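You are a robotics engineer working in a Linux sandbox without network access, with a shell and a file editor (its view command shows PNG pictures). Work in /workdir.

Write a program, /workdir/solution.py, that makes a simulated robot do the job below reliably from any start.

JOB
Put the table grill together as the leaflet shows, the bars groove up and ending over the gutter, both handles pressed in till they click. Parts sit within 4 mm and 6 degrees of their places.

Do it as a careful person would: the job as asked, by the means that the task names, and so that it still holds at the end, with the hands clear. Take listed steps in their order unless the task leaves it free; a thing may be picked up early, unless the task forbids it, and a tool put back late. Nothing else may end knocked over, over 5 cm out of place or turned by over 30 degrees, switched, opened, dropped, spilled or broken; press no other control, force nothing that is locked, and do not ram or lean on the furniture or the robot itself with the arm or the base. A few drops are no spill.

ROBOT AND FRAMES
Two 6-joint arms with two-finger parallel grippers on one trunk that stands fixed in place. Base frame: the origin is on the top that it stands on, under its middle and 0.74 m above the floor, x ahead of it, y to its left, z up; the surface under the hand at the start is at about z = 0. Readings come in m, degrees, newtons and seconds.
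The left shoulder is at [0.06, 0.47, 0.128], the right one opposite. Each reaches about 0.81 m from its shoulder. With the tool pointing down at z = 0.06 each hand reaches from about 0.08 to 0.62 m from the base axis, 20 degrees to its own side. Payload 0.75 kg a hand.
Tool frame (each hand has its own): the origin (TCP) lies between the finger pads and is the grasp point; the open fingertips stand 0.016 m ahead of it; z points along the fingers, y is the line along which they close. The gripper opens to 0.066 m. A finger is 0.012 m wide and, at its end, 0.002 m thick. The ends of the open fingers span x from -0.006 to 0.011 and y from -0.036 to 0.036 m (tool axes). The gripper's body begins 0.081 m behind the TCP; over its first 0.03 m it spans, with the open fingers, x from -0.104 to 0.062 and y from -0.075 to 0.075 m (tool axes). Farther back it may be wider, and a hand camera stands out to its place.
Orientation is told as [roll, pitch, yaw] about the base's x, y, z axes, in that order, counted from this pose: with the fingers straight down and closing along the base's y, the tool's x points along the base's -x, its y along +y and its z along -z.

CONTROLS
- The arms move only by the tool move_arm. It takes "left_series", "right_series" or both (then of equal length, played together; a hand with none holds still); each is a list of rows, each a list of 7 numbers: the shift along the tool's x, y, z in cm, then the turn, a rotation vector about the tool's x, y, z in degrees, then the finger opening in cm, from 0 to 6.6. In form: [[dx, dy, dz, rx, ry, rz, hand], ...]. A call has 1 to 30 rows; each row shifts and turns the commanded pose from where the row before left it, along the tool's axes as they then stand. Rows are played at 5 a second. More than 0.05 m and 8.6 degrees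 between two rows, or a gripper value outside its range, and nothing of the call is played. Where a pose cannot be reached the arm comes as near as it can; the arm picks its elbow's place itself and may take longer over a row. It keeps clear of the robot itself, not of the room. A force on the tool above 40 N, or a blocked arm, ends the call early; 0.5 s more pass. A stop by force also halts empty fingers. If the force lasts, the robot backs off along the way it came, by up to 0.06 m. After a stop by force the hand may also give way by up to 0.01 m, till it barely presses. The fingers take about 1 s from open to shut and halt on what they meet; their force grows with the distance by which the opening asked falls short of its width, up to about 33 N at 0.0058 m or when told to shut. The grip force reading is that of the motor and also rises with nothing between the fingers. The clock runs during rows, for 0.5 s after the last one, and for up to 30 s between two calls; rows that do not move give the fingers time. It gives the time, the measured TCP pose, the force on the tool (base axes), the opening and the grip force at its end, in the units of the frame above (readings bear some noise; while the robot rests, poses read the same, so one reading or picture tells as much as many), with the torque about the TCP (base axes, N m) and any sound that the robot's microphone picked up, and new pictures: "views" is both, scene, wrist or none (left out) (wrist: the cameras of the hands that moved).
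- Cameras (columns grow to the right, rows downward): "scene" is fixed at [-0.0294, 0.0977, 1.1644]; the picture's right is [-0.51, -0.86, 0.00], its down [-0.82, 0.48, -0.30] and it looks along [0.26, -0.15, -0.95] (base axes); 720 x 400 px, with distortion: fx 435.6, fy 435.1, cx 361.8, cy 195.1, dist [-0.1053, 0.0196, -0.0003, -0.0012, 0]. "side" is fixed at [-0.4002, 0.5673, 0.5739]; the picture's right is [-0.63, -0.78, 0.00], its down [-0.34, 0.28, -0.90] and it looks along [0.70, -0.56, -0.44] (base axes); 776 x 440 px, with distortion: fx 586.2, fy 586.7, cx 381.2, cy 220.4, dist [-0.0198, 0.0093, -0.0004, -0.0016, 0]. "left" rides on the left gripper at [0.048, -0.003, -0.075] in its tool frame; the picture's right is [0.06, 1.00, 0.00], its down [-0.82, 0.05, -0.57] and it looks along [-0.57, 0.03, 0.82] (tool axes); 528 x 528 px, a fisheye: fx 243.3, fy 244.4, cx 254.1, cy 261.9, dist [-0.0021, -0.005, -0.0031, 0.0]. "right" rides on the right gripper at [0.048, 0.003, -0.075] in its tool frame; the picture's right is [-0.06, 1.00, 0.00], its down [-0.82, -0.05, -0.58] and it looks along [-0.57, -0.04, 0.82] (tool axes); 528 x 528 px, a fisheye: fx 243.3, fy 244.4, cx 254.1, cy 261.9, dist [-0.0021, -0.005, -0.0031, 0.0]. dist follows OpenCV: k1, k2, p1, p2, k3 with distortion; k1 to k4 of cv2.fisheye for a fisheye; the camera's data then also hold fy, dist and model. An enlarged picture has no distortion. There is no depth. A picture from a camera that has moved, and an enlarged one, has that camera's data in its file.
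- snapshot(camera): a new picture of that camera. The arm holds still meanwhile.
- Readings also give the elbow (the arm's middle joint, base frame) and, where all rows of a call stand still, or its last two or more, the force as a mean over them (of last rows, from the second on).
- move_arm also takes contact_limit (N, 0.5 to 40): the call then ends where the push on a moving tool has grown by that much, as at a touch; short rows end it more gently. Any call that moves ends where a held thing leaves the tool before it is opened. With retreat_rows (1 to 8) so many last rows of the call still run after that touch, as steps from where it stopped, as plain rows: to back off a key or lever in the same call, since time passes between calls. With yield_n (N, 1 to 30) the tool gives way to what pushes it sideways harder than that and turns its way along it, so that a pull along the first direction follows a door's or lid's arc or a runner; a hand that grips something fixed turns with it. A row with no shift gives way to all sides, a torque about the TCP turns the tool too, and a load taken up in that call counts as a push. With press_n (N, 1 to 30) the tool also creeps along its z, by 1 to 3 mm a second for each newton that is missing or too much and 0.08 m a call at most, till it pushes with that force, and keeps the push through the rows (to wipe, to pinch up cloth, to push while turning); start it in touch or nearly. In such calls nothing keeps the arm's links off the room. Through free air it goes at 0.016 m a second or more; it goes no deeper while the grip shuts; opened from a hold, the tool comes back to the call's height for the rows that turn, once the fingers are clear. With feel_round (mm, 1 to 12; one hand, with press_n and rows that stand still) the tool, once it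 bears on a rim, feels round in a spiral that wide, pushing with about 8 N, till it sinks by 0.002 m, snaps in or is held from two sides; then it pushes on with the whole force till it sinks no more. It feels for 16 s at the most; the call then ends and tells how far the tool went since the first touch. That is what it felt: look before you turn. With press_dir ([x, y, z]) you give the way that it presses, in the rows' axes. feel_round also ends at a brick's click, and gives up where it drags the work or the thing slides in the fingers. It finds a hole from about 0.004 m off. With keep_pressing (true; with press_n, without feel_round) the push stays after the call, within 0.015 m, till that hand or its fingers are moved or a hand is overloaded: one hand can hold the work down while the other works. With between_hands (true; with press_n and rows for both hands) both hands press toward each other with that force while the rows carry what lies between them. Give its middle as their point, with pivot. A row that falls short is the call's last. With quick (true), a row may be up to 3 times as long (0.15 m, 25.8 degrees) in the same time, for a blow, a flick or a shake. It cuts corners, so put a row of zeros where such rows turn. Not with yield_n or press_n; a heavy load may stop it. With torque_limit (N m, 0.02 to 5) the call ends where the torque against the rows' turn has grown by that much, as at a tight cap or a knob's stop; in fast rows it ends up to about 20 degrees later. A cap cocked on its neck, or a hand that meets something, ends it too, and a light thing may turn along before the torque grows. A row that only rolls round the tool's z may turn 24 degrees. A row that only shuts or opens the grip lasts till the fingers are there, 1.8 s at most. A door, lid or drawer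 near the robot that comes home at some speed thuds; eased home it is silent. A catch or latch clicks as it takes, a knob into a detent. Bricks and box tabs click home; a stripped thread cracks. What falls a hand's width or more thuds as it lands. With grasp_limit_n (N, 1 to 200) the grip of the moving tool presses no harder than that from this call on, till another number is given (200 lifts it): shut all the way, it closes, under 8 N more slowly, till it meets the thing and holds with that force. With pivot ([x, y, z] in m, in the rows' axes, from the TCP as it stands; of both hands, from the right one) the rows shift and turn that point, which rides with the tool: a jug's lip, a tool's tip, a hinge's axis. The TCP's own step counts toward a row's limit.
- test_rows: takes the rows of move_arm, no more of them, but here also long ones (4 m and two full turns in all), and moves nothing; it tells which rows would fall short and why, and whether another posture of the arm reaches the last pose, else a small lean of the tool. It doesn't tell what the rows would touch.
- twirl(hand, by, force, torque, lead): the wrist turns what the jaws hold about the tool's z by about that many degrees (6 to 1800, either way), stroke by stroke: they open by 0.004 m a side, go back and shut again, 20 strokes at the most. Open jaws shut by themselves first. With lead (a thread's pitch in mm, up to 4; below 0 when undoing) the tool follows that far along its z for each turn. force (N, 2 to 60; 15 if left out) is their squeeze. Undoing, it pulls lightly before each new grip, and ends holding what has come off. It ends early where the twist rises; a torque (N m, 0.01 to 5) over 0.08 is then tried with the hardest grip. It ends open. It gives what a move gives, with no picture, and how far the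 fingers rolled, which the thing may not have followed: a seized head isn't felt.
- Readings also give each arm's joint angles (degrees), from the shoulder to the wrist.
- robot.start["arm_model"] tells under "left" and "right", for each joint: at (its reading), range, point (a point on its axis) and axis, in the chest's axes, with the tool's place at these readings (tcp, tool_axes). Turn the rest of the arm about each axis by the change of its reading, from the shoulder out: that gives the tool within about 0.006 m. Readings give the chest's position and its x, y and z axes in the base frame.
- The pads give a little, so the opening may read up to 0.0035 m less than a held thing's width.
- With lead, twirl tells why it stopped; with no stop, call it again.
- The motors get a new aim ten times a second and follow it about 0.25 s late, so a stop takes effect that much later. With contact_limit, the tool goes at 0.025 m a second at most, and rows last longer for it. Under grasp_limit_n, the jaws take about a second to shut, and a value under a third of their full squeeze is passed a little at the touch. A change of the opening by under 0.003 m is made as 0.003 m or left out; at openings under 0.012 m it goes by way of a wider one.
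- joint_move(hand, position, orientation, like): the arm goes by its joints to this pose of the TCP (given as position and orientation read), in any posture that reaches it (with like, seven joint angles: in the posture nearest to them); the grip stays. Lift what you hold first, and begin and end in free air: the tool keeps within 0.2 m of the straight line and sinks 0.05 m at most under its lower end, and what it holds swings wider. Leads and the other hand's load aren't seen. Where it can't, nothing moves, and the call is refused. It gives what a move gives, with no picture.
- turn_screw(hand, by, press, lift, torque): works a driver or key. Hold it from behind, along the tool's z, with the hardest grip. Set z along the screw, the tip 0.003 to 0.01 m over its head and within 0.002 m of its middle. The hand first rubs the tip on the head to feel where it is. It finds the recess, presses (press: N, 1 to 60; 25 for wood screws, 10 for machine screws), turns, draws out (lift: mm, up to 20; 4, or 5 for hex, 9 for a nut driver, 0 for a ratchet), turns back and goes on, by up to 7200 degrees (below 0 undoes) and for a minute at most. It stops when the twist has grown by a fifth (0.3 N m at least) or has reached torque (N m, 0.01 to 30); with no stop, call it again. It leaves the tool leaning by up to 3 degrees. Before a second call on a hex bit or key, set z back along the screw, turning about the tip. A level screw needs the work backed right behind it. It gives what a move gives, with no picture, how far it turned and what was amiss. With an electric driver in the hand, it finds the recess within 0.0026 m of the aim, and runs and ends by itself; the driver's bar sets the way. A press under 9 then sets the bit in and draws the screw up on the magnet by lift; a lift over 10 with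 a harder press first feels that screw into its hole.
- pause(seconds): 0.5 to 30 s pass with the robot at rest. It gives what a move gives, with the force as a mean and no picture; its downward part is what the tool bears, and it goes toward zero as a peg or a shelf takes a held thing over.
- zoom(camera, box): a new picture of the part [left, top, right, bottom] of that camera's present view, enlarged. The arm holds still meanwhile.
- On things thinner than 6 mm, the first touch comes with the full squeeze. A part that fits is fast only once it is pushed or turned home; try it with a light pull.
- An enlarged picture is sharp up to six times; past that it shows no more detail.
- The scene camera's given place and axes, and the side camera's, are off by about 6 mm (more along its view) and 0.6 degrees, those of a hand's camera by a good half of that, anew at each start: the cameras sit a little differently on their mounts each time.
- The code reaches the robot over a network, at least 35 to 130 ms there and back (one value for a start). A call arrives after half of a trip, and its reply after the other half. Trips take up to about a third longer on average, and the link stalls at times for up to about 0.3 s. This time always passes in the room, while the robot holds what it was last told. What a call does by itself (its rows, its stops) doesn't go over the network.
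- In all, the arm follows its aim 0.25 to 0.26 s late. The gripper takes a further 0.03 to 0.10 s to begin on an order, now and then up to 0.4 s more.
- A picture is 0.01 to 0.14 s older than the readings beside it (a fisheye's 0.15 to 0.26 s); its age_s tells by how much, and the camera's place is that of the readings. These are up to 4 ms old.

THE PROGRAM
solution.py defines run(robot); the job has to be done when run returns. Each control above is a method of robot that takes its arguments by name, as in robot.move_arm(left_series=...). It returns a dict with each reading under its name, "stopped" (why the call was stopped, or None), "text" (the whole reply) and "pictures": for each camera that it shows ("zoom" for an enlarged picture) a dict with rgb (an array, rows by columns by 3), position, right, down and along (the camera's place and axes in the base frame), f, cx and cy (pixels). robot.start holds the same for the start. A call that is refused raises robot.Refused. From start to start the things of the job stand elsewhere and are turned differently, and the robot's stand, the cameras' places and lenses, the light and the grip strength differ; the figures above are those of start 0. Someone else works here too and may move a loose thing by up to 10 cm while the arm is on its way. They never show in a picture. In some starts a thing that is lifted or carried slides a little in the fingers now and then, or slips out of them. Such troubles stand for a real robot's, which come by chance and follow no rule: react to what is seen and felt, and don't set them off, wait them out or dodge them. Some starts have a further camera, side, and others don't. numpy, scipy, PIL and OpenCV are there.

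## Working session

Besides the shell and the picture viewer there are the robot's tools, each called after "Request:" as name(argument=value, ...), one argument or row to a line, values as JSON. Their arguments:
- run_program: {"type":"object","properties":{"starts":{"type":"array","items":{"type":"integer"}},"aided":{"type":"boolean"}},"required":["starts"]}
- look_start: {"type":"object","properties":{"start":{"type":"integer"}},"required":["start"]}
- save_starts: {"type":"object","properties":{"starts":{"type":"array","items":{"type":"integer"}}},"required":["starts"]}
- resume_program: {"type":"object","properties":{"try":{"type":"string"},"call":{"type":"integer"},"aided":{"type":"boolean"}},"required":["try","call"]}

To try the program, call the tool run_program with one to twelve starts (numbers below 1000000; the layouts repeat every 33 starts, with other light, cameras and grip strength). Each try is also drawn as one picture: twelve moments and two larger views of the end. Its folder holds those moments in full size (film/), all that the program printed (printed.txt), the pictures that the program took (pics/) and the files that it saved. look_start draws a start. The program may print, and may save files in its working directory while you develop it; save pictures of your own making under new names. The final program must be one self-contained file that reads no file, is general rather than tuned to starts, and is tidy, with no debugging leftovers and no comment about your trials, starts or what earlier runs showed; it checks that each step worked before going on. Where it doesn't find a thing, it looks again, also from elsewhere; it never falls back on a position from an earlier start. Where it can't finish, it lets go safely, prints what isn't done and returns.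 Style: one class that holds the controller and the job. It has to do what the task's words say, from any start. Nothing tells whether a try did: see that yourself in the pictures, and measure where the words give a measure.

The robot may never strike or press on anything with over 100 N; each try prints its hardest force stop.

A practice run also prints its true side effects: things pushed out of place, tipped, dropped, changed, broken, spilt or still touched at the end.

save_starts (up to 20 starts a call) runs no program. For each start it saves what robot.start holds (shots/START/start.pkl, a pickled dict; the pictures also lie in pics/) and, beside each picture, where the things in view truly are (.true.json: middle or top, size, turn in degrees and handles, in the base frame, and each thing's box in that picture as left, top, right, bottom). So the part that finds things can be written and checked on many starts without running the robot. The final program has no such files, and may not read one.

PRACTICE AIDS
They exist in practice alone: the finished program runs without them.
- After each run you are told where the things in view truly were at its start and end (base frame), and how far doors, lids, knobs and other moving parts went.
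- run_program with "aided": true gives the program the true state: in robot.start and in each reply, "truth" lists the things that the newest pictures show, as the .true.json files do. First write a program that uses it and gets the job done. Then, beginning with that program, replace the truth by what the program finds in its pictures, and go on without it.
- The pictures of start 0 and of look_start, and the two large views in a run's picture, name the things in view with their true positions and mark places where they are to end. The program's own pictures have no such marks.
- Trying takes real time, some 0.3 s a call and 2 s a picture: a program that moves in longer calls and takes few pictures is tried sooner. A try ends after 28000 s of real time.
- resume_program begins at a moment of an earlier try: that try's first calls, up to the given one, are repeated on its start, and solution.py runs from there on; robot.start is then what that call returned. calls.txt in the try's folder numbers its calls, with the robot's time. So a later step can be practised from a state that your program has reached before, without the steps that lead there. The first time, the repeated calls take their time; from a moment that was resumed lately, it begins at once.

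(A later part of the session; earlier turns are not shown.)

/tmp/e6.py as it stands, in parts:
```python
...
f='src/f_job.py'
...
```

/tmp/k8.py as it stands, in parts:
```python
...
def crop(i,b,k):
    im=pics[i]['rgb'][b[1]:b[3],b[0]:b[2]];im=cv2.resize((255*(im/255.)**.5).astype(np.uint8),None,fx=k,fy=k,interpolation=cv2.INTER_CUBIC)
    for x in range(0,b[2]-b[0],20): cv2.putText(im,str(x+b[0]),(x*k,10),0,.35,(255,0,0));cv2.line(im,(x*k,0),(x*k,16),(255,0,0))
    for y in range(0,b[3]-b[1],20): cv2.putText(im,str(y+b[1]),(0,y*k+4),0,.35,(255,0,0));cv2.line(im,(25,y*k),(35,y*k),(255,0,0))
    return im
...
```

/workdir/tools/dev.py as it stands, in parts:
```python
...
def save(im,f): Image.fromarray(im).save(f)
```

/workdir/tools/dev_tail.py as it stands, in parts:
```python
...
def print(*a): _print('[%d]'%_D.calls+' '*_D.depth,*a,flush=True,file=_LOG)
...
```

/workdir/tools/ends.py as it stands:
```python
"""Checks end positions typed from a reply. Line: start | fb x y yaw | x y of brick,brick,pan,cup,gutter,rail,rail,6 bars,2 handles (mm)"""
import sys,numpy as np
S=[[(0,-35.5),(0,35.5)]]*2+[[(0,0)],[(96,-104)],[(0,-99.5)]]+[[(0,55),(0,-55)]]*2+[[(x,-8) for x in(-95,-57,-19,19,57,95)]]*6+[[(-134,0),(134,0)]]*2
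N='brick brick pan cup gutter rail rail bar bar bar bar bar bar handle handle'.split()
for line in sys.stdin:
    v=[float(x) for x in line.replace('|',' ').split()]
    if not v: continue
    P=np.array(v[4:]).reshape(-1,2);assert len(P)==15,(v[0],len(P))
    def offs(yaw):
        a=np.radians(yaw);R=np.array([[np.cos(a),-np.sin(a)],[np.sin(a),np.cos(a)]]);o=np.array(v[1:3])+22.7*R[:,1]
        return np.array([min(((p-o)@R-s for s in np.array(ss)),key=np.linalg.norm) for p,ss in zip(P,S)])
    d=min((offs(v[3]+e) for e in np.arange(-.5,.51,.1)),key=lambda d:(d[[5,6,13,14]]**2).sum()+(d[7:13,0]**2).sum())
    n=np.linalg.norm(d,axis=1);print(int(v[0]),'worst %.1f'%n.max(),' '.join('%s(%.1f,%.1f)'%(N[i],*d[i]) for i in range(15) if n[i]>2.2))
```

Request:
run_program(
  starts=[198,199,200,202,203,213,217,219,221,225,227,230],
)

```text
start 198: the program ran to its end; ended at 1384 s after 766 calls; force stops 0; side effects: none; picture: runs/052_start198/film.png
truly, at the start (base frame, m): grill firebox middle [0.232, -0.052, 0.051], turned 10.0 degrees; fire brick middle [0.289, -0.236, 0.01], turned -3.0 degrees; fire brick middle [0.167, -0.317, 0.01], turned 0.0 degrees; ember pan middle [0.338, -0.515, 0.01], turned -50.0 degrees; grease cup middle [0.438, -0.044, 0.017], turned 95.0 degrees; grease gutter middle [0.557, -0.311, 0.009], turned -108.0 degrees; notched rail middle [0.46, 0.25, 0.02], turned -90.0 degrees; notched rail middle [0.546, 0.283, 0.015], turned -74.0 degrees; grooved grill bar middle [0.438, 0.437, 0.009], turned -89.0 degrees; grooved grill bar middle [0.315, 0.307, 0.019], turned -90.0 degrees; grooved grill bar middle [0.315, 0.269, 0.019], turned -90.0 degrees; grooved grill bar middle [0.315, 0.231, 0.019], turned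 -90.0 degrees; grooved grill bar middle [0.315, 0.193, 0.019], turned -90.0 degrees; grooved grill bar middle [0.315, 0.155, 0.019], turned -90.0 degrees; wooden grill handle middle [0.522, 0.06, 0.007], turned 81.0 degrees; wooden grill handle middle [0.584, -0.125, 0.011], turned -119.0 degrees
truly, at the end (base frame, m): grill firebox middle [0.231, -0.048, 0.051], turned 9.0 degrees; fire brick middle [0.233, -0.06, 0.042], turned 9.0 degrees; fire brick middle [0.222, 0.008, 0.042], turned -171.0 degrees; ember pan middle [0.229, -0.026, 0.062], turned 9.0 degrees; grease cup middle [0.339, -0.113, 0.039], turned 104.0 degrees; grease gutter middle [0.243, -0.124, 0.075], turned 9.0 degrees; notched rail middle [0.235, -0.08, 0.093], turned -171.0 degrees; notched rail middle [0.218, 0.028, 0.098], turned -171.0 degrees; grooved grill bar middle [0.134, -0.052, 0.108], turned -171.0 degrees; grooved grill bar middle [0.171, -0.042, 0.108], turned 9.0 degrees; grooved grill bar middle [0.209, -0.038, 0.108], turned 9.0 degrees; grooved grill bar middle [0.246, -0.03, 0.108], turned -171.0 degrees; grooved grill bar middle [0.284, -0.026, 0.108], turned 9.0 degrees; grooved grill bar middle [0.321, -0.018, 0.108], turned -171.0 degrees; wooden grill handle middle [0.36, -0.005, 0.104], turned 10.0 degrees; wooden grill handle middle [0.095, -0.048, 0.104], turned -170.0 degrees
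brick 1: the brick does not sit right
The grill is put together.

start 199: the program ran to its end; ended at 1756 s after 914 calls; force stops 0; side effects: none; picture: runs/052_start199/film.png
truly, at the start (base frame, m): grill firebox middle [0.311, 0.049, 0.051], turned 178.0 degrees; fire brick middle [0.188, -0.161, 0.01], turned -10.0 degrees; fire brick middle [0.416, -0.264, 0.01], turned -91.0 degrees; ember pan middle [0.256, -0.384, 0.01], turned 78.0 degrees; grease cup middle [0.592, -0.317, 0.017], turned -88.0 degrees; grease gutter middle [0.516, -0.213, 0.009], turned -89.0 degrees; notched rail middle [0.442, 0.314, 0.015], turned -90.0 degrees; notched rail middle [0.51, 0.3, 0.02], turned -90.0 degrees; grooved grill bar middle [0.315, 0.395, 0.019], turned -90.0 degrees; grooved grill bar middle [0.315, 0.357, 0.019], turned -90.0 degrees; grooved grill bar middle [0.315, 0.319, 0.019], turned -90.0 degrees; grooved grill bar middle [0.615, 0.361, 0.009], turned 16.0 degrees; grooved grill bar middle [0.315, 0.243, 0.019], turned -90.0 degrees; grooved grill bar middle [0.315, 0.205, 0.019], turned -90.0 degrees; wooden grill handle middle [0.525, 0.043, 0.04], turned -90.0 degrees; wooden grill handle middle [0.537, 0.103, 0.007], turned -154.0 degrees
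truly, at the end (base frame, m): grill firebox middle [0.311, 0.049, 0.051], turned 178.0 degrees; fire brick middle [0.311, 0.061, 0.042], turned 178.0 degrees; fire brick middle [0.31, -0.009, 0.042], turned 178.0 degrees; ember pan middle [0.311, 0.026, 0.062], turned -2.0 degrees; grease cup middle [0.217, 0.132, 0.039], turned 67.0 degrees; grease gutter middle [0.313, 0.125, 0.075], turned -1.0 degrees; notched rail middle [0.311, 0.081, 0.093], turned -2.0 degrees; notched rail middle [0.308, -0.029, 0.098], turned -2.0 degrees; grooved grill bar middle [0.291, 0.034, 0.108], turned -2.0 degrees; grooved grill bar middle [0.367, 0.032, 0.108], turned -2.0 degrees; grooved grill bar middle [0.329, 0.036, 0.108], turned -2.0 degrees; grooved grill bar middle [0.405, 0.032, 0.108], turned -2.0 degrees; grooved grill bar middle [0.253, 0.036, 0.108], turned -2.0 degrees; grooved grill bar middle [0.215, 0.037, 0.108], turned -2.0 degrees; wooden grill handle middle [0.444, 0.022, 0.104], turned -2.0 degrees; wooden grill handle middle [0.176, 0.031, 0.104], turned 178.0 degrees
ember pan: the pan has slipped out of the fingers
grease cup: the cup has slipped out of the fingers
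bar 3: the bar does not sit right
The grill is put together.

start 200: the program ran to its end; ended at 1499 s after 773 calls; force stops 0; side effects: none; picture: runs/052_start200/film.png
truly, at the start (base frame, m): grill firebox middle [0.267, 0.077, 0.051], turned -178.0 degrees; fire brick middle [0.383, -0.112, 0.01], turned 2.0 degrees; fire brick middle [0.307, -0.185, 0.01], turned 2.0 degrees; ember pan middle [0.179, -0.295, 0.01], turned -178.0 degrees; grease cup middle [0.48, 0.019, 0.017], turned -44.0 degrees; grease gutter middle [0.48, -0.297, 0.009], turned -176.0 degrees; notched rail middle [0.426, 0.392, 0.002], turned -90.0 degrees; notched rail middle [0.51, 0.4, 0.02], turned -90.0 degrees; grooved grill bar middle [0.259, 0.59, 0.009], turned -163.0 degrees; grooved grill bar middle [0.315, 0.457, 0.019], turned -90.0 degrees; grooved grill bar middle [0.315, 0.419, 0.019], turned -90.0 degrees; grooved grill bar middle [0.571, 0.363, 0.009], turned 15.0 degrees; grooved grill bar middle [0.315, 0.343, 0.019], turned -90.0 degrees; grooved grill bar middle [0.315, 0.305, 0.019], turned -90.0 degrees; wooden grill handle middle [0.525, 0.231, 0.007], turned 91.0 degrees; wooden grill handle middle [0.555, 0.021, 0.007], turned 177.0 degrees
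truly, at the end (base frame, m): grill firebox middle [0.267, 0.078, 0.051], turned -178.0 degrees; fire brick middle [0.266, 0.09, 0.042], turned 2.0 degrees; fire brick middle [0.27, 0.02, 0.042], turned -178.0 degrees; ember pan middle [0.268, 0.056, 0.062], turned 2.0 degrees; grease cup middle [0.169, 0.156, 0.039], turned 1.0 degrees; grease gutter middle [0.264, 0.153, 0.075], turned 2.0 degrees; notched rail middle [0.266, 0.11, 0.093], turned -178.0 degrees; notched rail middle [0.269, 0.0, 0.098], turned 1.0 degrees; grooved grill bar middle [0.287, 0.062, 0.108], turned -178.0 degrees; grooved grill bar middle [0.173, 0.059, 0.108], turned -178.0 degrees; grooved grill bar middle [0.363, 0.064, 0.108], turned -178.0 degrees; grooved grill bar middle [0.325, 0.066, 0.108], turned -178.0 degrees; grooved grill bar middle [0.249, 0.061, 0.108], turned -178.0 degrees; grooved grill bar middle [0.211, 0.06, 0.108], turned 2.0 degrees; wooden grill handle middle [0.401, 0.059, 0.104], turned 2.0 degrees; wooden grill handle middle [0.134, 0.051, 0.104], turned 2.0 degrees
lower rail: the rail had to be pushed free
The grill is put together.

start 202: the program ran to its end; ended at 1291 s after 705 calls; force stops 0; side effects: none; picture: runs/052_start202/film.png
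truly, at the start (base frame, m): grill firebox middle [0.33, 0.029, 0.051], turned -88.0 degrees; fire brick middle [0.34, -0.19, 0.01], turned 2.0 degrees; fire brick middle [0.337, -0.284, 0.01], turned -12.0 degrees; ember pan middle [0.358, -0.478, 0.01], turned 69.0 degrees; grease cup middle [0.58, -0.268, 0.017], turned 99.0 degrees; grease gutter middle [0.5, -0.196, 0.009], turned 92.0 degrees; notched rail middle [0.46, 0.3, 0.02], turned -90.0 degrees; notched rail middle [0.549, 0.313, 0.015], turned -99.0 degrees; grooved grill bar middle [0.347, 0.448, 0.007], turned -48.0 degrees; grooved grill bar middle [0.315, 0.357, 0.019], turned -90.0 degrees; grooved grill bar middle [0.315, 0.319, 0.019], turned -90.0 degrees; grooved grill bar middle [0.315, 0.281, 0.019], turned -90.0 degrees; grooved grill bar middle [0.315, 0.243, 0.019], turned -90.0 degrees; grooved grill bar middle [0.315, 0.205, 0.019], turned -90.0 degrees; wooden grill handle middle [0.525, 0.043, 0.04], turned -90.0 degrees; wooden grill handle middle [0.548, 0.131, 0.007], turned 19.0 degrees
truly, at the end (base frame, m): grill firebox middle [0.329, 0.028, 0.051], turned -89.0 degrees; fire brick middle [0.387, 0.029, 0.042], turned 91.0 degrees; fire brick middle [0.317, 0.029, 0.042], turned 91.0 degrees; ember pan middle [0.351, 0.029, 0.062], turned -88.0 degrees; grease cup middle [0.25, -0.07, 0.039], turned 116.0 degrees; grease gutter middle [0.253, 0.026, 0.075], turned -89.0 degrees; notched rail middle [0.297, 0.029, 0.093], turned 91.0 degrees; notched rail middle [0.406, 0.03, 0.098], turned -89.0 degrees; grooved grill bar middle [0.345, -0.066, 0.108], turned -89.0 degrees; grooved grill bar middle [0.341, 0.124, 0.108], turned -89.0 degrees; grooved grill bar middle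 [0.34, 0.086, 0.108], turned 91.0 degrees; grooved grill bar middle [0.342, 0.048, 0.108], turned 91.0 degrees; grooved grill bar middle [0.345, 0.01, 0.108], turned -89.0 degrees; grooved grill bar middle [0.346, -0.028, 0.108], turned -89.0 degrees; wooden grill handle middle [0.348, 0.163, 0.104], turned -89.0 degrees; wooden grill handle middle [0.354, -0.105, 0.104], turned -89.0 degrees
The grill is put together.

start 203: the program ran to its end; ended at 1546 s after 819 calls; force stops 0; side effects: none; picture: runs/052_start203/film.png
truly, at the start (base frame, m): grill firebox middle [0.339, -0.1, 0.051], turned -95.0 degrees; fire brick middle [0.287, -0.298, 0.01], turned -3.0 degrees; fire brick middle [0.32, -0.382, 0.01], turned 0.0 degrees; ember pan middle [0.323, -0.518, 0.01], turned -19.0 degrees; grease cup middle [0.523, -0.453, 0.017], turned 19.0 degrees; grease gutter middle [0.533, -0.299, 0.009], turned -81.0 degrees; notched rail middle [0.46, 0.2, 0.02], turned -90.0 degrees; notched rail middle [0.51, 0.2, 0.02], turned -90.0 degrees; grooved grill bar middle [0.315, 0.295, 0.019], turned -90.0 degrees; grooved grill bar middle [0.262, 0.39, 0.009], turned 85.0 degrees; grooved grill bar middle [0.315, 0.219, 0.019], turned -90.0 degrees; grooved grill bar middle [0.315, 0.181, 0.019], turned -90.0 degrees; grooved grill bar middle [0.315, 0.143, 0.019], turned -90.0 degrees; grooved grill bar middle [0.655, 0.249, 0.009], turned 23.0 degrees; wooden grill handle middle [0.552, -0.005, 0.007], turned -175.0 degrees; wooden grill handle middle [0.567, -0.202, 0.007], turned -91.0 degrees
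truly, at the end (base frame, m): grill firebox middle [0.339, -0.1, 0.051], turned -95.0 degrees; fire brick middle [0.396, -0.104, 0.042], turned 85.0 degrees; fire brick middle [0.327, -0.097, 0.042], turned 85.0 degrees; ember pan middle [0.362, -0.102, 0.062], turned 86.0 degrees; grease cup middle [0.25, -0.189, 0.039], turned 14.0 degrees; grease gutter middle [0.262, -0.093, 0.075], turned 85.0 degrees; notched rail middle [0.307, -0.096, 0.093], turned -95.0 degrees; notched rail middle [0.417, -0.105, 0.098], turned -95.0 degrees; grooved grill bar middle [0.359, -0.005, 0.108], turned 85.0 degrees; grooved grill bar middle [0.358, -0.043, 0.108], turned -95.0 degrees; grooved grill bar middle [0.347, -0.194, 0.108], turned -95.0 degrees; grooved grill bar middle [0.349, -0.157, 0.108], turned -95.0 degrees; grooved grill bar middle [0.353, -0.119, 0.108], turned 85.0 degrees; grooved grill bar middle [0.355, -0.081, 0.108], turned 85.0 degrees; wooden grill handle middle [0.351, -0.235, 0.104], turned 85.0 degrees; wooden grill handle middle [0.372, 0.032, 0.104], turned -94.0 degrees
brick 1: the brick does not sit right
brick 2: the brick is not where it was seen
The grill is put together.

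start 213: the program ran to its end; ended at 1648 s after 828 calls; force stops 0; side effects: none; picture: runs/052_start213/film.png
truly, at the start (base frame, m): grill firebox middle [0.325, -0.043, 0.051], turned -86.0 degrees; fire brick middle [0.241, -0.251, 0.01], turned -173.0 degrees; fire brick middle [0.26, -0.338, 0.01], turned 3.0 degrees; ember pan middle [0.29, -0.509, 0.01], turned -49.0 degrees; grease cup middle [0.431, -0.319, 0.017], turned 147.0 degrees; grease gutter middle [0.522, -0.285, 0.009], turned -90.0 degrees; notched rail middle [0.46, 0.25, 0.02], turned -90.0 degrees; notched rail middle [0.532, 0.238, 0.015], turned -90.0 degrees; grooved grill bar middle [0.315, 0.345, 0.019], turned -90.0 degrees; grooved grill bar middle [0.315, 0.307, 0.019], turned -90.0 degrees; grooved grill bar middle [0.315, 0.269, 0.019], turned -90.0 degrees; grooved grill bar middle [0.315, 0.231, 0.019], turned -90.0 degrees; grooved grill bar middle [0.247, 0.412, 0.009], turned -81.0 degrees; grooved grill bar middle [0.315, 0.155, 0.019], turned -90.0 degrees; wooden grill handle middle [0.629, -0.335, 0.007], turned 86.0 degrees; wooden grill handle middle [0.51, -0.119, 0.036], turned 138.0 degrees
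truly, at the end (base frame, m): grill firebox middle [0.324, -0.043, 0.051], turned -87.0 degrees; fire brick middle [0.312, -0.043, 0.042], turned 93.0 degrees; fire brick middle [0.381, -0.041, 0.042], turned -87.0 degrees; ember pan middle [0.347, -0.042, 0.062], turned -87.0 degrees; grease cup middle [0.248, -0.144, 0.039], turned 1.0 degrees; grease gutter middle [0.248, -0.046, 0.075], turned 93.0 degrees; notched rail middle [0.401, -0.039, 0.098], turned -87.0 degrees; notched rail middle [0.292, -0.046, 0.093], turned -87.0 degrees; grooved grill bar middle [0.341, -0.1, 0.108], turned -86.0 degrees; grooved grill bar middle [0.34, -0.062, 0.108], turned 94.0 degrees; grooved grill bar middle [0.336, 0.014, 0.108], turned 94.0 degrees; grooved grill bar middle [0.336, -0.024, 0.108], turned 94.0 degrees; grooved grill bar middle [0.334, 0.052, 0.108], turned 94.0 degrees; grooved grill bar middle [0.344, -0.138, 0.108], turned -86.0 degrees; wooden grill handle middle [0.354, -0.176, 0.104], turned -87.0 degrees; wooden grill handle middle [0.339, 0.092, 0.104], turned 94.0 degrees
brick 1: the brick does not sit right
bar 1: the bar has shifted in the fingers
handle 2: the handle had to be pushed free
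handle 2: the handle is not where it was seen
The grill is put together.

start 217: the program ran to its end; ended at 1574 s after 793 calls; force stops 0; side effects: none; picture: runs/052_start217/film.png
truly, at the start (base frame, m): grill firebox middle [0.327, 0.116, 0.051], turned 88.0 degrees; fire brick middle [0.316, -0.082, 0.01], turned 0.0 degrees; fire brick middle [0.316, -0.221, 0.01], turned 12.0 degrees; ember pan middle [0.389, -0.399, 0.01], turned -152.0 degrees; grease cup middle [0.56, -0.023, 0.017], turned -88.0 degrees; grease gutter middle [0.493, -0.115, 0.009], turned -100.0 degrees; notched rail middle [0.46, 0.4, 0.02], turned -90.0 degrees; notched rail middle [0.51, 0.4, 0.02], turned -90.0 degrees; grooved grill bar middle [0.315, 0.495, 0.019], turned -90.0 degrees; grooved grill bar middle [0.315, 0.457, 0.019], turned -90.0 degrees; grooved grill bar middle [0.215, 0.586, 0.009], turned 105.0 degrees; grooved grill bar middle [0.315, 0.381, 0.019], turned -90.0 degrees; grooved grill bar middle [0.315, 0.343, 0.019], turned -90.0 degrees; grooved grill bar middle [0.594, 0.43, 0.009], turned -21.0 degrees; wooden grill handle middle [0.596, -0.178, 0.007], turned -126.0 degrees; wooden grill handle middle [0.6, 0.153, 0.016], turned 180.0 degrees
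truly, at the end (base frame, m): grill firebox middle [0.275, 0.121, 0.051], turned 88.0 degrees; fire brick middle [0.217, 0.121, 0.042], turned 88.0 degrees; fire brick middle [0.287, 0.121, 0.042], turned 88.0 degrees; ember pan middle [0.253, 0.123, 0.062], turned -92.0 degrees; grease cup middle [0.359, 0.215, 0.039], turned 150.0 degrees; grease gutter middle [0.351, 0.12, 0.075], turned -91.0 degrees; notched rail middle [0.197, 0.123, 0.098], turned 88.0 degrees; notched rail middle [0.308, 0.119, 0.093], turned -92.0 degrees; grooved grill bar middle [0.26, 0.102, 0.108], turned -92.0 degrees; grooved grill bar middle [0.261, 0.14, 0.108], turned 88.0 degrees; grooved grill bar middle [0.257, 0.064, 0.108], turned 88.0 degrees; grooved grill bar middle [0.263, 0.216, 0.108], turned -92.0 degrees; grooved grill bar middle [0.263, 0.178, 0.108], turned -92.0 degrees; grooved grill bar middle [0.258, 0.026, 0.108], turned 88.0 degrees; wooden grill handle middle [0.256, 0.255, 0.104], turned -92.0 degrees; wooden grill handle middle [0.248, -0.012, 0.104], turned 88.0 degrees
brick 1: the firebox is not where it was seen
bar 2: the bar has shifted in the fingers
The grill is put together.

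start 219: the program ran to its end; ended at 2337 s after 1272 calls; force stops 0; side effects: none; picture: runs/052_start219/film.png
truly, at the start (base frame, m): grill firebox middle [0.287, -0.087, 0.051], turned -85.0 degrees; fire brick middle [0.293, -0.298, 0.01], turned 9.0 degrees; fire brick middle [0.32, -0.382, 0.01], turned 0.0 degrees; ember pan middle [0.442, -0.569, 0.01], turned 58.0 degrees; grease cup middle [0.581, -0.373, 0.017], turned -41.0 degrees; grease gutter middle [0.479, -0.29, 0.009], turned 98.0 degrees; notched rail middle [0.431, 0.21, 0.015], turned -91.0 degrees; notched rail middle [0.51, 0.2, 0.02], turned -90.0 degrees; grooved grill bar middle [0.315, 0.295, 0.019], turned -90.0 degrees; grooved grill bar middle [0.315, 0.257, 0.019], turned -90.0 degrees; grooved grill bar middle [0.315, 0.219, 0.019], turned -90.0 degrees; grooved grill bar middle [0.315, 0.181, 0.019], turned -90.0 degrees; grooved grill bar middle [0.315, 0.143, 0.019], turned -90.0 degrees; grooved grill bar middle [0.315, 0.105, 0.019], turned -90.0 degrees; wooden grill handle middle [0.581, -0.277, 0.011], turned 147.0 degrees; wooden grill handle middle [0.625, 0.194, 0.007], turned -109.0 degrees
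truly, at the end (base frame, m): grill firebox middle [0.287, -0.087, 0.051], turned -85.0 degrees; fire brick middle [0.345, -0.083, 0.042], turned -85.0 degrees; fire brick middle [0.275, -0.087, 0.042], turned 95.0 degrees; ember pan middle [0.309, -0.086, 0.062], turned 95.0 degrees; grease cup middle [0.215, -0.189, 0.039], turned -21.0 degrees; grease gutter middle [0.212, -0.094, 0.079], turned 94.0 degrees; notched rail middle [0.365, -0.08, 0.098], turned 95.0 degrees; notched rail middle [0.256, -0.089, 0.093], turned -85.0 degrees; grooved grill bar middle [0.295, 0.009, 0.108], turned -85.0 degrees; grooved grill bar middle [0.299, -0.029, 0.108], turned 95.0 degrees; grooved grill bar middle [0.304, -0.104, 0.108], turned -85.0 degrees; grooved grill bar middle [0.298, -0.067, 0.108], turned -85.0 degrees; grooved grill bar middle [0.309, -0.18, 0.108], turned -85.0 degrees; grooved grill bar middle [0.307, -0.142, 0.108], turned -85.0 degrees; wooden grill handle middle [0.298, 0.048, 0.104], turned -85.0 degrees; wooden grill handle middle [0.321, -0.219, 0.104], turned 95.0 degrees
bar 6: no free way
handle 1: the grill has been disturbed
bar 1: the bar does not go down
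bar 1: the bar does not go down
handle 1: the grill has been disturbed
The grill is put together.

start 221: the program ran to its end; ended at 1443 s after 753 calls; force stops 1, the hardest at 40 N; side effects: none; picture: runs/052_start221/film.png
truly, at the start (base frame, m): grill firebox middle [0.294, -0.09, 0.051], turned 83.0 degrees; fire brick middle [0.339, -0.309, 0.01], turned 3.0 degrees; fire brick middle [0.32, -0.382, 0.01], turned 0.0 degrees; ember pan middle [0.353, -0.539, 0.01], turned -137.0 degrees; grease cup middle [0.586, -0.409, 0.017], turned -52.0 degrees; grease gutter middle [0.515, -0.283, 0.009], turned -93.0 degrees; notched rail middle [0.453, 0.185, 0.02], turned -84.0 degrees; notched rail middle [0.574, 0.206, 0.015], turned -92.0 degrees; grooved grill bar middle [0.315, 0.295, 0.019], turned -90.0 degrees; grooved grill bar middle [0.315, 0.257, 0.019], turned -90.0 degrees; grooved grill bar middle [0.198, 0.36, 0.009], turned 96.0 degrees; grooved grill bar middle [0.315, 0.181, 0.019], turned -90.0 degrees; grooved grill bar middle [0.315, 0.143, 0.019], turned -90.0 degrees; grooved grill bar middle [0.315, 0.105, 0.019], turned -90.0 degrees; wooden grill handle middle [0.48, -0.099, 0.038], turned -143.0 degrees; wooden grill handle middle [0.527, 0.025, 0.007], turned 88.0 degrees
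truly, at the end (base frame, m): grill firebox middle [0.293, -0.091, 0.051], turned 82.0 degrees; fire brick middle [0.236, -0.082, 0.042], turned 82.0 degrees; fire brick middle [0.305, -0.094, 0.042], turned 82.0 degrees; ember pan middle [0.271, -0.087, 0.062], turned -98.0 degrees; grease cup middle [0.386, -0.007, 0.039], turned -59.0 degrees; grease gutter middle [0.369, -0.099, 0.075], turned -98.0 degrees; notched rail middle [0.326, -0.095, 0.093], turned -98.0 degrees; notched rail middle [0.216, -0.081, 0.098], turned -98.0 degrees; grooved grill bar middle [0.278, -0.108, 0.108], turned 83.0 degrees; grooved grill bar middle [0.272, -0.145, 0.108], turned 83.0 degrees; grooved grill bar middle [0.265, -0.183, 0.108], turned -97.0 degrees; grooved grill bar middle [0.286, -0.032, 0.108], turned 83.0 degrees; grooved grill bar middle [0.281, -0.07, 0.108], turned 83.0 degrees; grooved grill bar middle [0.292, 0.005, 0.108], turned -97.0 degrees; wooden grill handle middle [0.252, -0.22, 0.104], turned -98.0 degrees; wooden grill handle middle [0.289, 0.045, 0.104], turned 82.0 degrees
lower rail: stopped in row 4 (left hand): the force on the tool passed its limit at 40 N (the readings are from after the stop); the commanded pose is now the measured one
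lower rail: the rail has shifted in the fingers
The grill is put together.

start 225: the program ran to its end; ended at 1595 s after 827 calls; force stops 0; side effects: none; picture: runs/052_start225/film.png
truly, at the start (base frame, m): grill firebox middle [0.213, 0.047, 0.051], turned -76.0 degrees; fire brick middle [0.448, -0.112, 0.01], turned 102.0 degrees; fire brick middle [0.202, -0.184, 0.01], turned -9.0 degrees; ember pan middle [0.296, -0.356, 0.01], turned -171.0 degrees; grease cup middle [0.404, 0.033, 0.017], turned 80.0 degrees; grease gutter middle [0.546, -0.154, 0.009], turned -89.0 degrees; notched rail middle [0.46, 0.4, 0.02], turned -90.0 degrees; notched rail middle [0.51, 0.4, 0.02], turned -90.0 degrees; grooved grill bar middle [0.288, 0.584, 0.007], turned 56.0 degrees; grooved grill bar middle [0.315, 0.457, 0.019], turned -90.0 degrees; grooved grill bar middle [0.315, 0.419, 0.019], turned -90.0 degrees; grooved grill bar middle [0.315, 0.381, 0.019], turned -90.0 degrees; grooved grill bar middle [0.315, 0.343, 0.019], turned -90.0 degrees; grooved grill bar middle [0.315, 0.305, 0.019], turned -90.0 degrees; wooden grill handle middle [0.424, 0.167, 0.007], turned 151.0 degrees; wooden grill handle middle [0.559, 0.315, 0.009], turned 179.0 degrees
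truly, at the end (base frame, m): grill firebox middle [0.214, 0.048, 0.051], turned -75.0 degrees; fire brick middle [0.2, 0.045, 0.042], turned 105.0 degrees; fire brick middle [0.269, 0.062, 0.042], turned 105.0 degrees; ember pan middle [0.235, 0.053, 0.062], turned -75.0 degrees; grease cup middle [0.159, -0.065, 0.039], turned 7.0 degrees; grease gutter middle [0.139, 0.03, 0.075], turned -75.0 degrees; notched rail middle [0.182, 0.04, 0.093], turned 104.0 degrees; notched rail middle [0.289, 0.067, 0.098], turned 105.0 degrees; grooved grill bar middle [0.252, -0.041, 0.108], turned 105.0 degrees; grooved grill bar middle [0.242, -0.004, 0.108], turned -75.0 degrees; grooved grill bar middle [0.231, 0.033, 0.108], turned -75.0 degrees; grooved grill bar middle [0.222, 0.069, 0.108], turned -75.0 degrees; grooved grill bar middle [0.213, 0.107, 0.108], turned 105.0 degrees; grooved grill bar middle [0.204, 0.143, 0.108], turned -75.0 degrees; wooden grill handle middle [0.202, 0.183, 0.104], turned 105.0 degrees; wooden grill handle middle [0.269, -0.076, 0.104], turned 105.0 degrees
gutter: the gutter does not sit right
bar 6: the bar has slipped out of the fingers
bar 6: the bar had to be pushed free
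The grill is put together.

start 227: the program ran to its end; ended at 1587 s after 831 calls; force stops 0; side effects: none; picture: runs/052_start227/film.png
truly, at the start (base frame, m): grill firebox middle [0.235, -0.052, 0.051], turned -95.0 degrees; fire brick middle [0.222, -0.258, 0.01], turned 0.0 degrees; fire brick middle [0.229, -0.328, 0.01], turned -2.0 degrees; ember pan middle [0.283, -0.512, 0.01], turned 132.0 degrees; grease cup middle [0.488, -0.377, 0.017], turned -28.0 degrees; grease gutter middle [0.429, -0.333, 0.009], turned -90.0 degrees; notched rail middle [0.41, 0.25, 0.02], turned -90.0 degrees; notched rail middle [0.496, 0.262, 0.015], turned -89.0 degrees; grooved grill bar middle [0.234, 0.384, 0.007], turned 90.0 degrees; grooved grill bar middle [0.265, 0.307, 0.019], turned -90.0 degrees; grooved grill bar middle [0.265, 0.269, 0.019], turned -90.0 degrees; grooved grill bar middle [0.265, 0.231, 0.019], turned -90.0 degrees; grooved grill bar middle [0.265, 0.193, 0.019], turned -90.0 degrees; grooved grill bar middle [0.265, 0.155, 0.019], turned -90.0 degrees; wooden grill handle middle [0.519, 0.048, 0.007], turned -166.0 degrees; wooden grill handle middle [0.452, -0.125, 0.007], turned 6.0 degrees
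truly, at the end (base frame, m): grill firebox middle [0.235, -0.052, 0.051], turned -95.0 degrees; fire brick middle [0.293, -0.058, 0.042], turned 85.0 degrees; fire brick middle [0.223, -0.049, 0.042], turned -95.0 degrees; ember pan middle [0.258, -0.053, 0.062], turned -96.0 degrees; grease cup middle [0.145, -0.139, 0.039], turned 14.0 degrees; grease gutter middle [0.159, -0.044, 0.075], turned -95.0 degrees; notched rail middle [0.204, -0.048, 0.093], turned 85.0 degrees; notched rail middle [0.313, -0.058, 0.098], turned -95.0 degrees; grooved grill bar middle [0.242, -0.147, 0.108], turned 85.0 degrees; grooved grill bar middle [0.244, -0.109, 0.108], turned -95.0 degrees; grooved grill bar middle [0.246, -0.071, 0.108], turned 85.0 degrees; grooved grill bar middle [0.253, -0.033, 0.108], turned 85.0 degrees; grooved grill bar middle [0.259, 0.043, 0.108], turned -95.0 degrees; grooved grill bar middle [0.254, 0.005, 0.108], turned 85.0 degrees; wooden grill handle middle [0.27, 0.08, 0.104], turned 85.0 degrees; wooden grill handle middle [0.245, -0.187, 0.104], turned -96.0 degrees
bar 1: the bar is not clearly seen at its seat
bar 5: out of reach
handle 2: the fingers did not close on the handle as they should
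handle 2: the grill has been disturbed
The grill is put together.

start 230: the program ran to its end; ended at 1470 s after 760 calls; force stops 0; side effects: none; picture: runs/052_start230/film.png
truly, at the start (base frame, m): grill firebox middle [0.24, -0.143, 0.051], turned 5.0 degrees; fire brick middle [0.313, -0.314, 0.01], turned -2.0 degrees; fire brick middle [0.357, -0.421, 0.01], turned -4.0 degrees; ember pan middle [0.286, -0.539, 0.01], turned -4.0 degrees; grease cup middle [0.458, -0.339, 0.017], turned -5.0 degrees; grease gutter middle [0.522, -0.335, 0.009], turned -90.0 degrees; notched rail middle [0.46, 0.2, 0.02], turned -90.0 degrees; notched rail middle [0.55, 0.203, 0.015], turned -91.0 degrees; grooved grill bar middle [0.315, 0.295, 0.019], turned -90.0 degrees; grooved grill bar middle [0.218, 0.355, 0.009], turned 100.0 degrees; grooved grill bar middle [0.315, 0.219, 0.019], turned -90.0 degrees; grooved grill bar middle [0.315, 0.181, 0.019], turned -90.0 degrees; grooved grill bar middle [0.315, 0.143, 0.019], turned -90.0 degrees; grooved grill bar middle [0.315, 0.105, 0.019], turned -90.0 degrees; wooden grill handle middle [0.521, 0.006, 0.007], turned -124.0 degrees; wooden grill handle middle [0.584, -0.318, 0.007], turned -5.0 degrees
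truly, at the end (base frame, m): grill firebox middle [0.24, -0.144, 0.051], turned 5.0 degrees; fire brick middle [0.234, -0.087, 0.042], turned -175.0 degrees; fire brick middle [0.242, -0.156, 0.042], turned 5.0 degrees; ember pan middle [0.239, -0.12, 0.062], turned -175.0 degrees; grease cup middle [0.342, -0.216, 0.039], turned -44.0 degrees; grease gutter middle [0.246, -0.219, 0.075], turned 5.0 degrees; notched rail middle [0.243, -0.176, 0.093], turned -175.0 degrees; notched rail middle [0.233, -0.067, 0.098], turned 5.0 degrees; grooved grill bar middle [0.144, -0.139, 0.108], turned 5.0 degrees; grooved grill bar middle [0.333, -0.122, 0.108], turned -175.0 degrees; grooved grill bar middle [0.295, -0.126, 0.108], turned -175.0 degrees; grooved grill bar middle [0.257, -0.128, 0.108], turned 5.0 degrees; grooved grill bar middle [0.219, -0.131, 0.108], turned 5.0 degrees; grooved grill bar middle [0.182, -0.136, 0.108], turned 5.0 degrees; wooden grill handle middle [0.371, -0.109, 0.104], turned -175.0 degrees; wooden grill handle middle [0.104, -0.133, 0.104], turned -175.0 degrees
brick 1: the brick has gone
The grill is put together.
```

```bash
cd /workdir; python3 tools/ends.py <<'E'
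198 | 231 -48 9 | 233 -60 222 8 229 -26 339 -113 243 -124 235 -80 218 28 134 -52 171 -42 209 -38 246 -30 284 -26 321 -18 360 -5 95 -48
199 | 311 49 178 | 311 61 310 -9 311 26 217 132 313 125 311 81 308 -29 291 34 367 32 329 36 405 32 253 36 215 37 444 22 176 31
200 | 267 78 -178 | 266 90 270 20 268 56 169 156 264 153 266 110 269 0 287 62 173 59 363 64 325 66 249 61 211 60 401 59 134 51
202 | 329 28 -89 | 387 29 317 29 351 29 250 -70 253 26 297 29 406 30 345 -66 341 124 340 86 342 48 345 10 346 -28 348 163 354 -105
203 | 339 -100 -95 | 396 -104 327 -97 362 -102 250 -189 262 -93 307 -96 417 -105 359 -5 358 -43 347 -194 349 -157 353 -119 355 -81 351 -235 372 32
213 | 324 -43 -87 | 312 -43 381 -41 347 -42 248 -144 248 -46 401 -39 292 -46 341 -100 340 -62 336 14 336 -24 334 52 344 -138 354 -176 339 92
217 | 275 121 88 | 217 121 287 121 253 123 359 215 351 120 197 123 308 119 260 102 261 140 257 64 263 216 263 178 258 26 256 255 248 -12
219 | 287 -87 -85 | 345 -83 275 -87 309 -86 215 -189 212 -94 365 -80 256 -89 295 9 299 -29 304 -104 298 -67 309 -180 307 -142 298 48 321 -219
221 | 293 -91 82 | 236 -82 305 -94 271 -87 386 -7 369 -99 326 -95 216 -81 278 -108 272 -145 265 -183 286 -32 281 -70 292 5 252 -220 289 45
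225 | 214 48 -75 | 200 45 269 62 235 53 159 -65 139 30 182 40 289 67 252 -41 242 -4 231 33 222 69 213 107 204 143 202 183 269 -76
227 | 235 -52 -95 | 293 -58 223 -49 258 -53 145 -139 159 -44 204 -48 313 -58 242 -147 244 -109 246 -71 253 -33 259 43 254 5 270 80 245 -187
230 | 240 -144 5 | 234 -87 242 -156 239 -120 342 -216 246 -219 243 -176 233 -67 144 -139 333 -122 295 -126 257 -128 219 -131 182 -136 371 -109 104 -133
E
python3 - <<'E'
import os
d='/workdir/runs/052_start219/pics/'
fs=sorted([f for f in os.listdir(d) if f.endswith('png')],key=lambda f:int(f.split('_')[0]))
print(' '.join(f[:-4].replace('_left','L').replace('_right','R').replace('_zoom','z').replace('_scene','S') for f in fs if int(f.split('_')[0])>230 and 'zoom' not in f))
E
```

```text
198 worst 3.1 bar(-1.4,-2.8)
199 worst 2.4 bar(0.6,-2.3)
200 worst 2.2 bar(-0.5,2.1)
202 worst 2.5 bar(-0.7,-2.4)
203 worst 2.6 bar(-1.3,-2.2)
213 worst 1.8 
217 worst 1.7 
219 worst 2.2 bar(0.2,2.2)
221 worst 2.6 gutter(2.5,0.4)
225 worst 2.0 
227 worst 2.3 bar(-1.1,-2.1)
230 worst 1.9 
232L 234R 239L 243R 245R 248R 252R 262L 264R 275L 277R 281L 285R 288L 290L 295L 304R 306L 320L 321R 327L 329L 332L 341R 343L 355L 356R 360L 364R 367L 369L 373L 381R 383L 396L 397R 403L 405L 409L 416R 418L 430L 431R 436L 438L 443L 453R 454L 465L 466R 472L 474L 478L 489R 491L 494R 510L 512R 514L 516L 518R 532L 534R 538L 540L 543L 568R 571R 575R 587L 588R 599L 601R 604L 607L 611L 630R 633R 639R 651L 653R 664L 666R 670L 674R 676R 679R 681R 683R 686R 688R 692L 694L 698R 701R 705R 714L 716R 744L 746R 773L 775R 811R 814R 817R 827L 829R 857L 859R 886L 888R 927R 930R 934R 941L 943R 956L 958R 962R 965R 970R 981L 983R 994L 996R 1001R 1004R 1007R 1017L 1018R 1020L 1022L 1024R 1045L 1047R 1055R 1058R 1063L 1066L 1070L 1082R 1083L 1088R 1106L 1108R 1119L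 1121R 1124L 1129R 1131R 1134R 1137R 1140R 1144R 1153L 1155R 1157L 1159L 1161R 1172L 1174R 1177L 1181R 1183R 1186R 1190R 1199L 1201R 1204L 1217R 1219L 1231L 1232R 1236L 1238R 1253L 1255L 1259L 1273R 1275L 1278R 1296L 1298R 1309L 1311R 1314L 1316R 1333L 1337R
```

View /workdir/runs/052_start219/film.png

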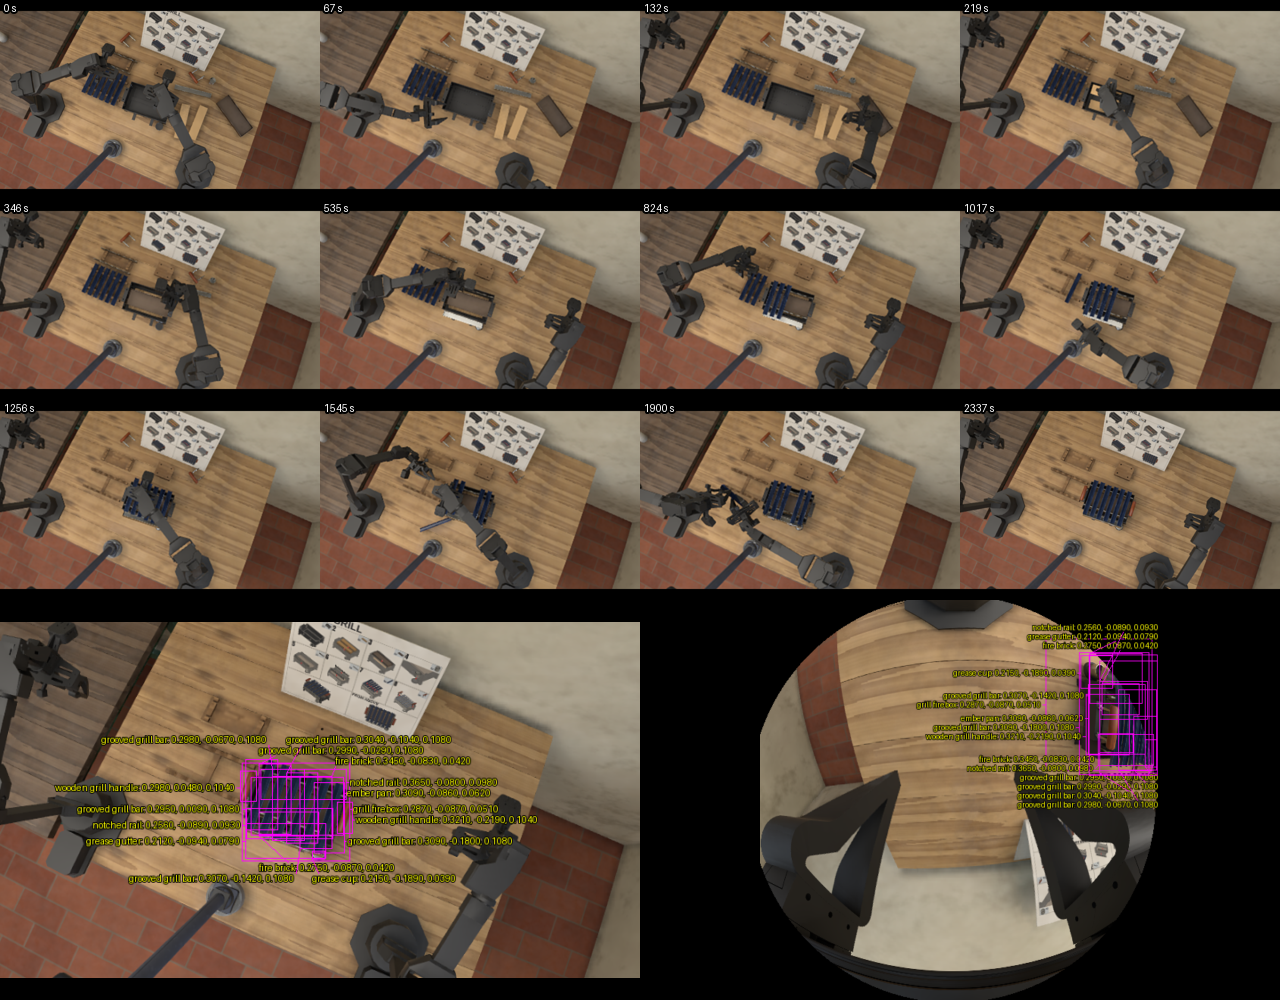

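```bash
cd /workdir && python3 - <<'E'
from PIL import Image, ImageDraw
import glob
d='runs/052_start219/pics/'
ns=[281,285,670,674,692,694,698,701,705,714,746,927,930,934,941,958,962,965,1007,1020,1082,1124,1333,1337]
W=Image.new('RGB',(6*320,4*320))
for i,n in enumerate(ns):
    f=glob.glob(d+'%03d_*.png'%n)[0]
    im=Image.open(f).convert('RGB').crop((54,0,474,420)).resize((320,320),Image.LANCZOS);ImageDraw.Draw(im).text((4,4),f[len(d):-4],fill='yellow');W.paste(im,(i%6*320,i//6*320))
W.save('/tmp/m219.jpg',quality=88)
E
```

```text
(no output)
```

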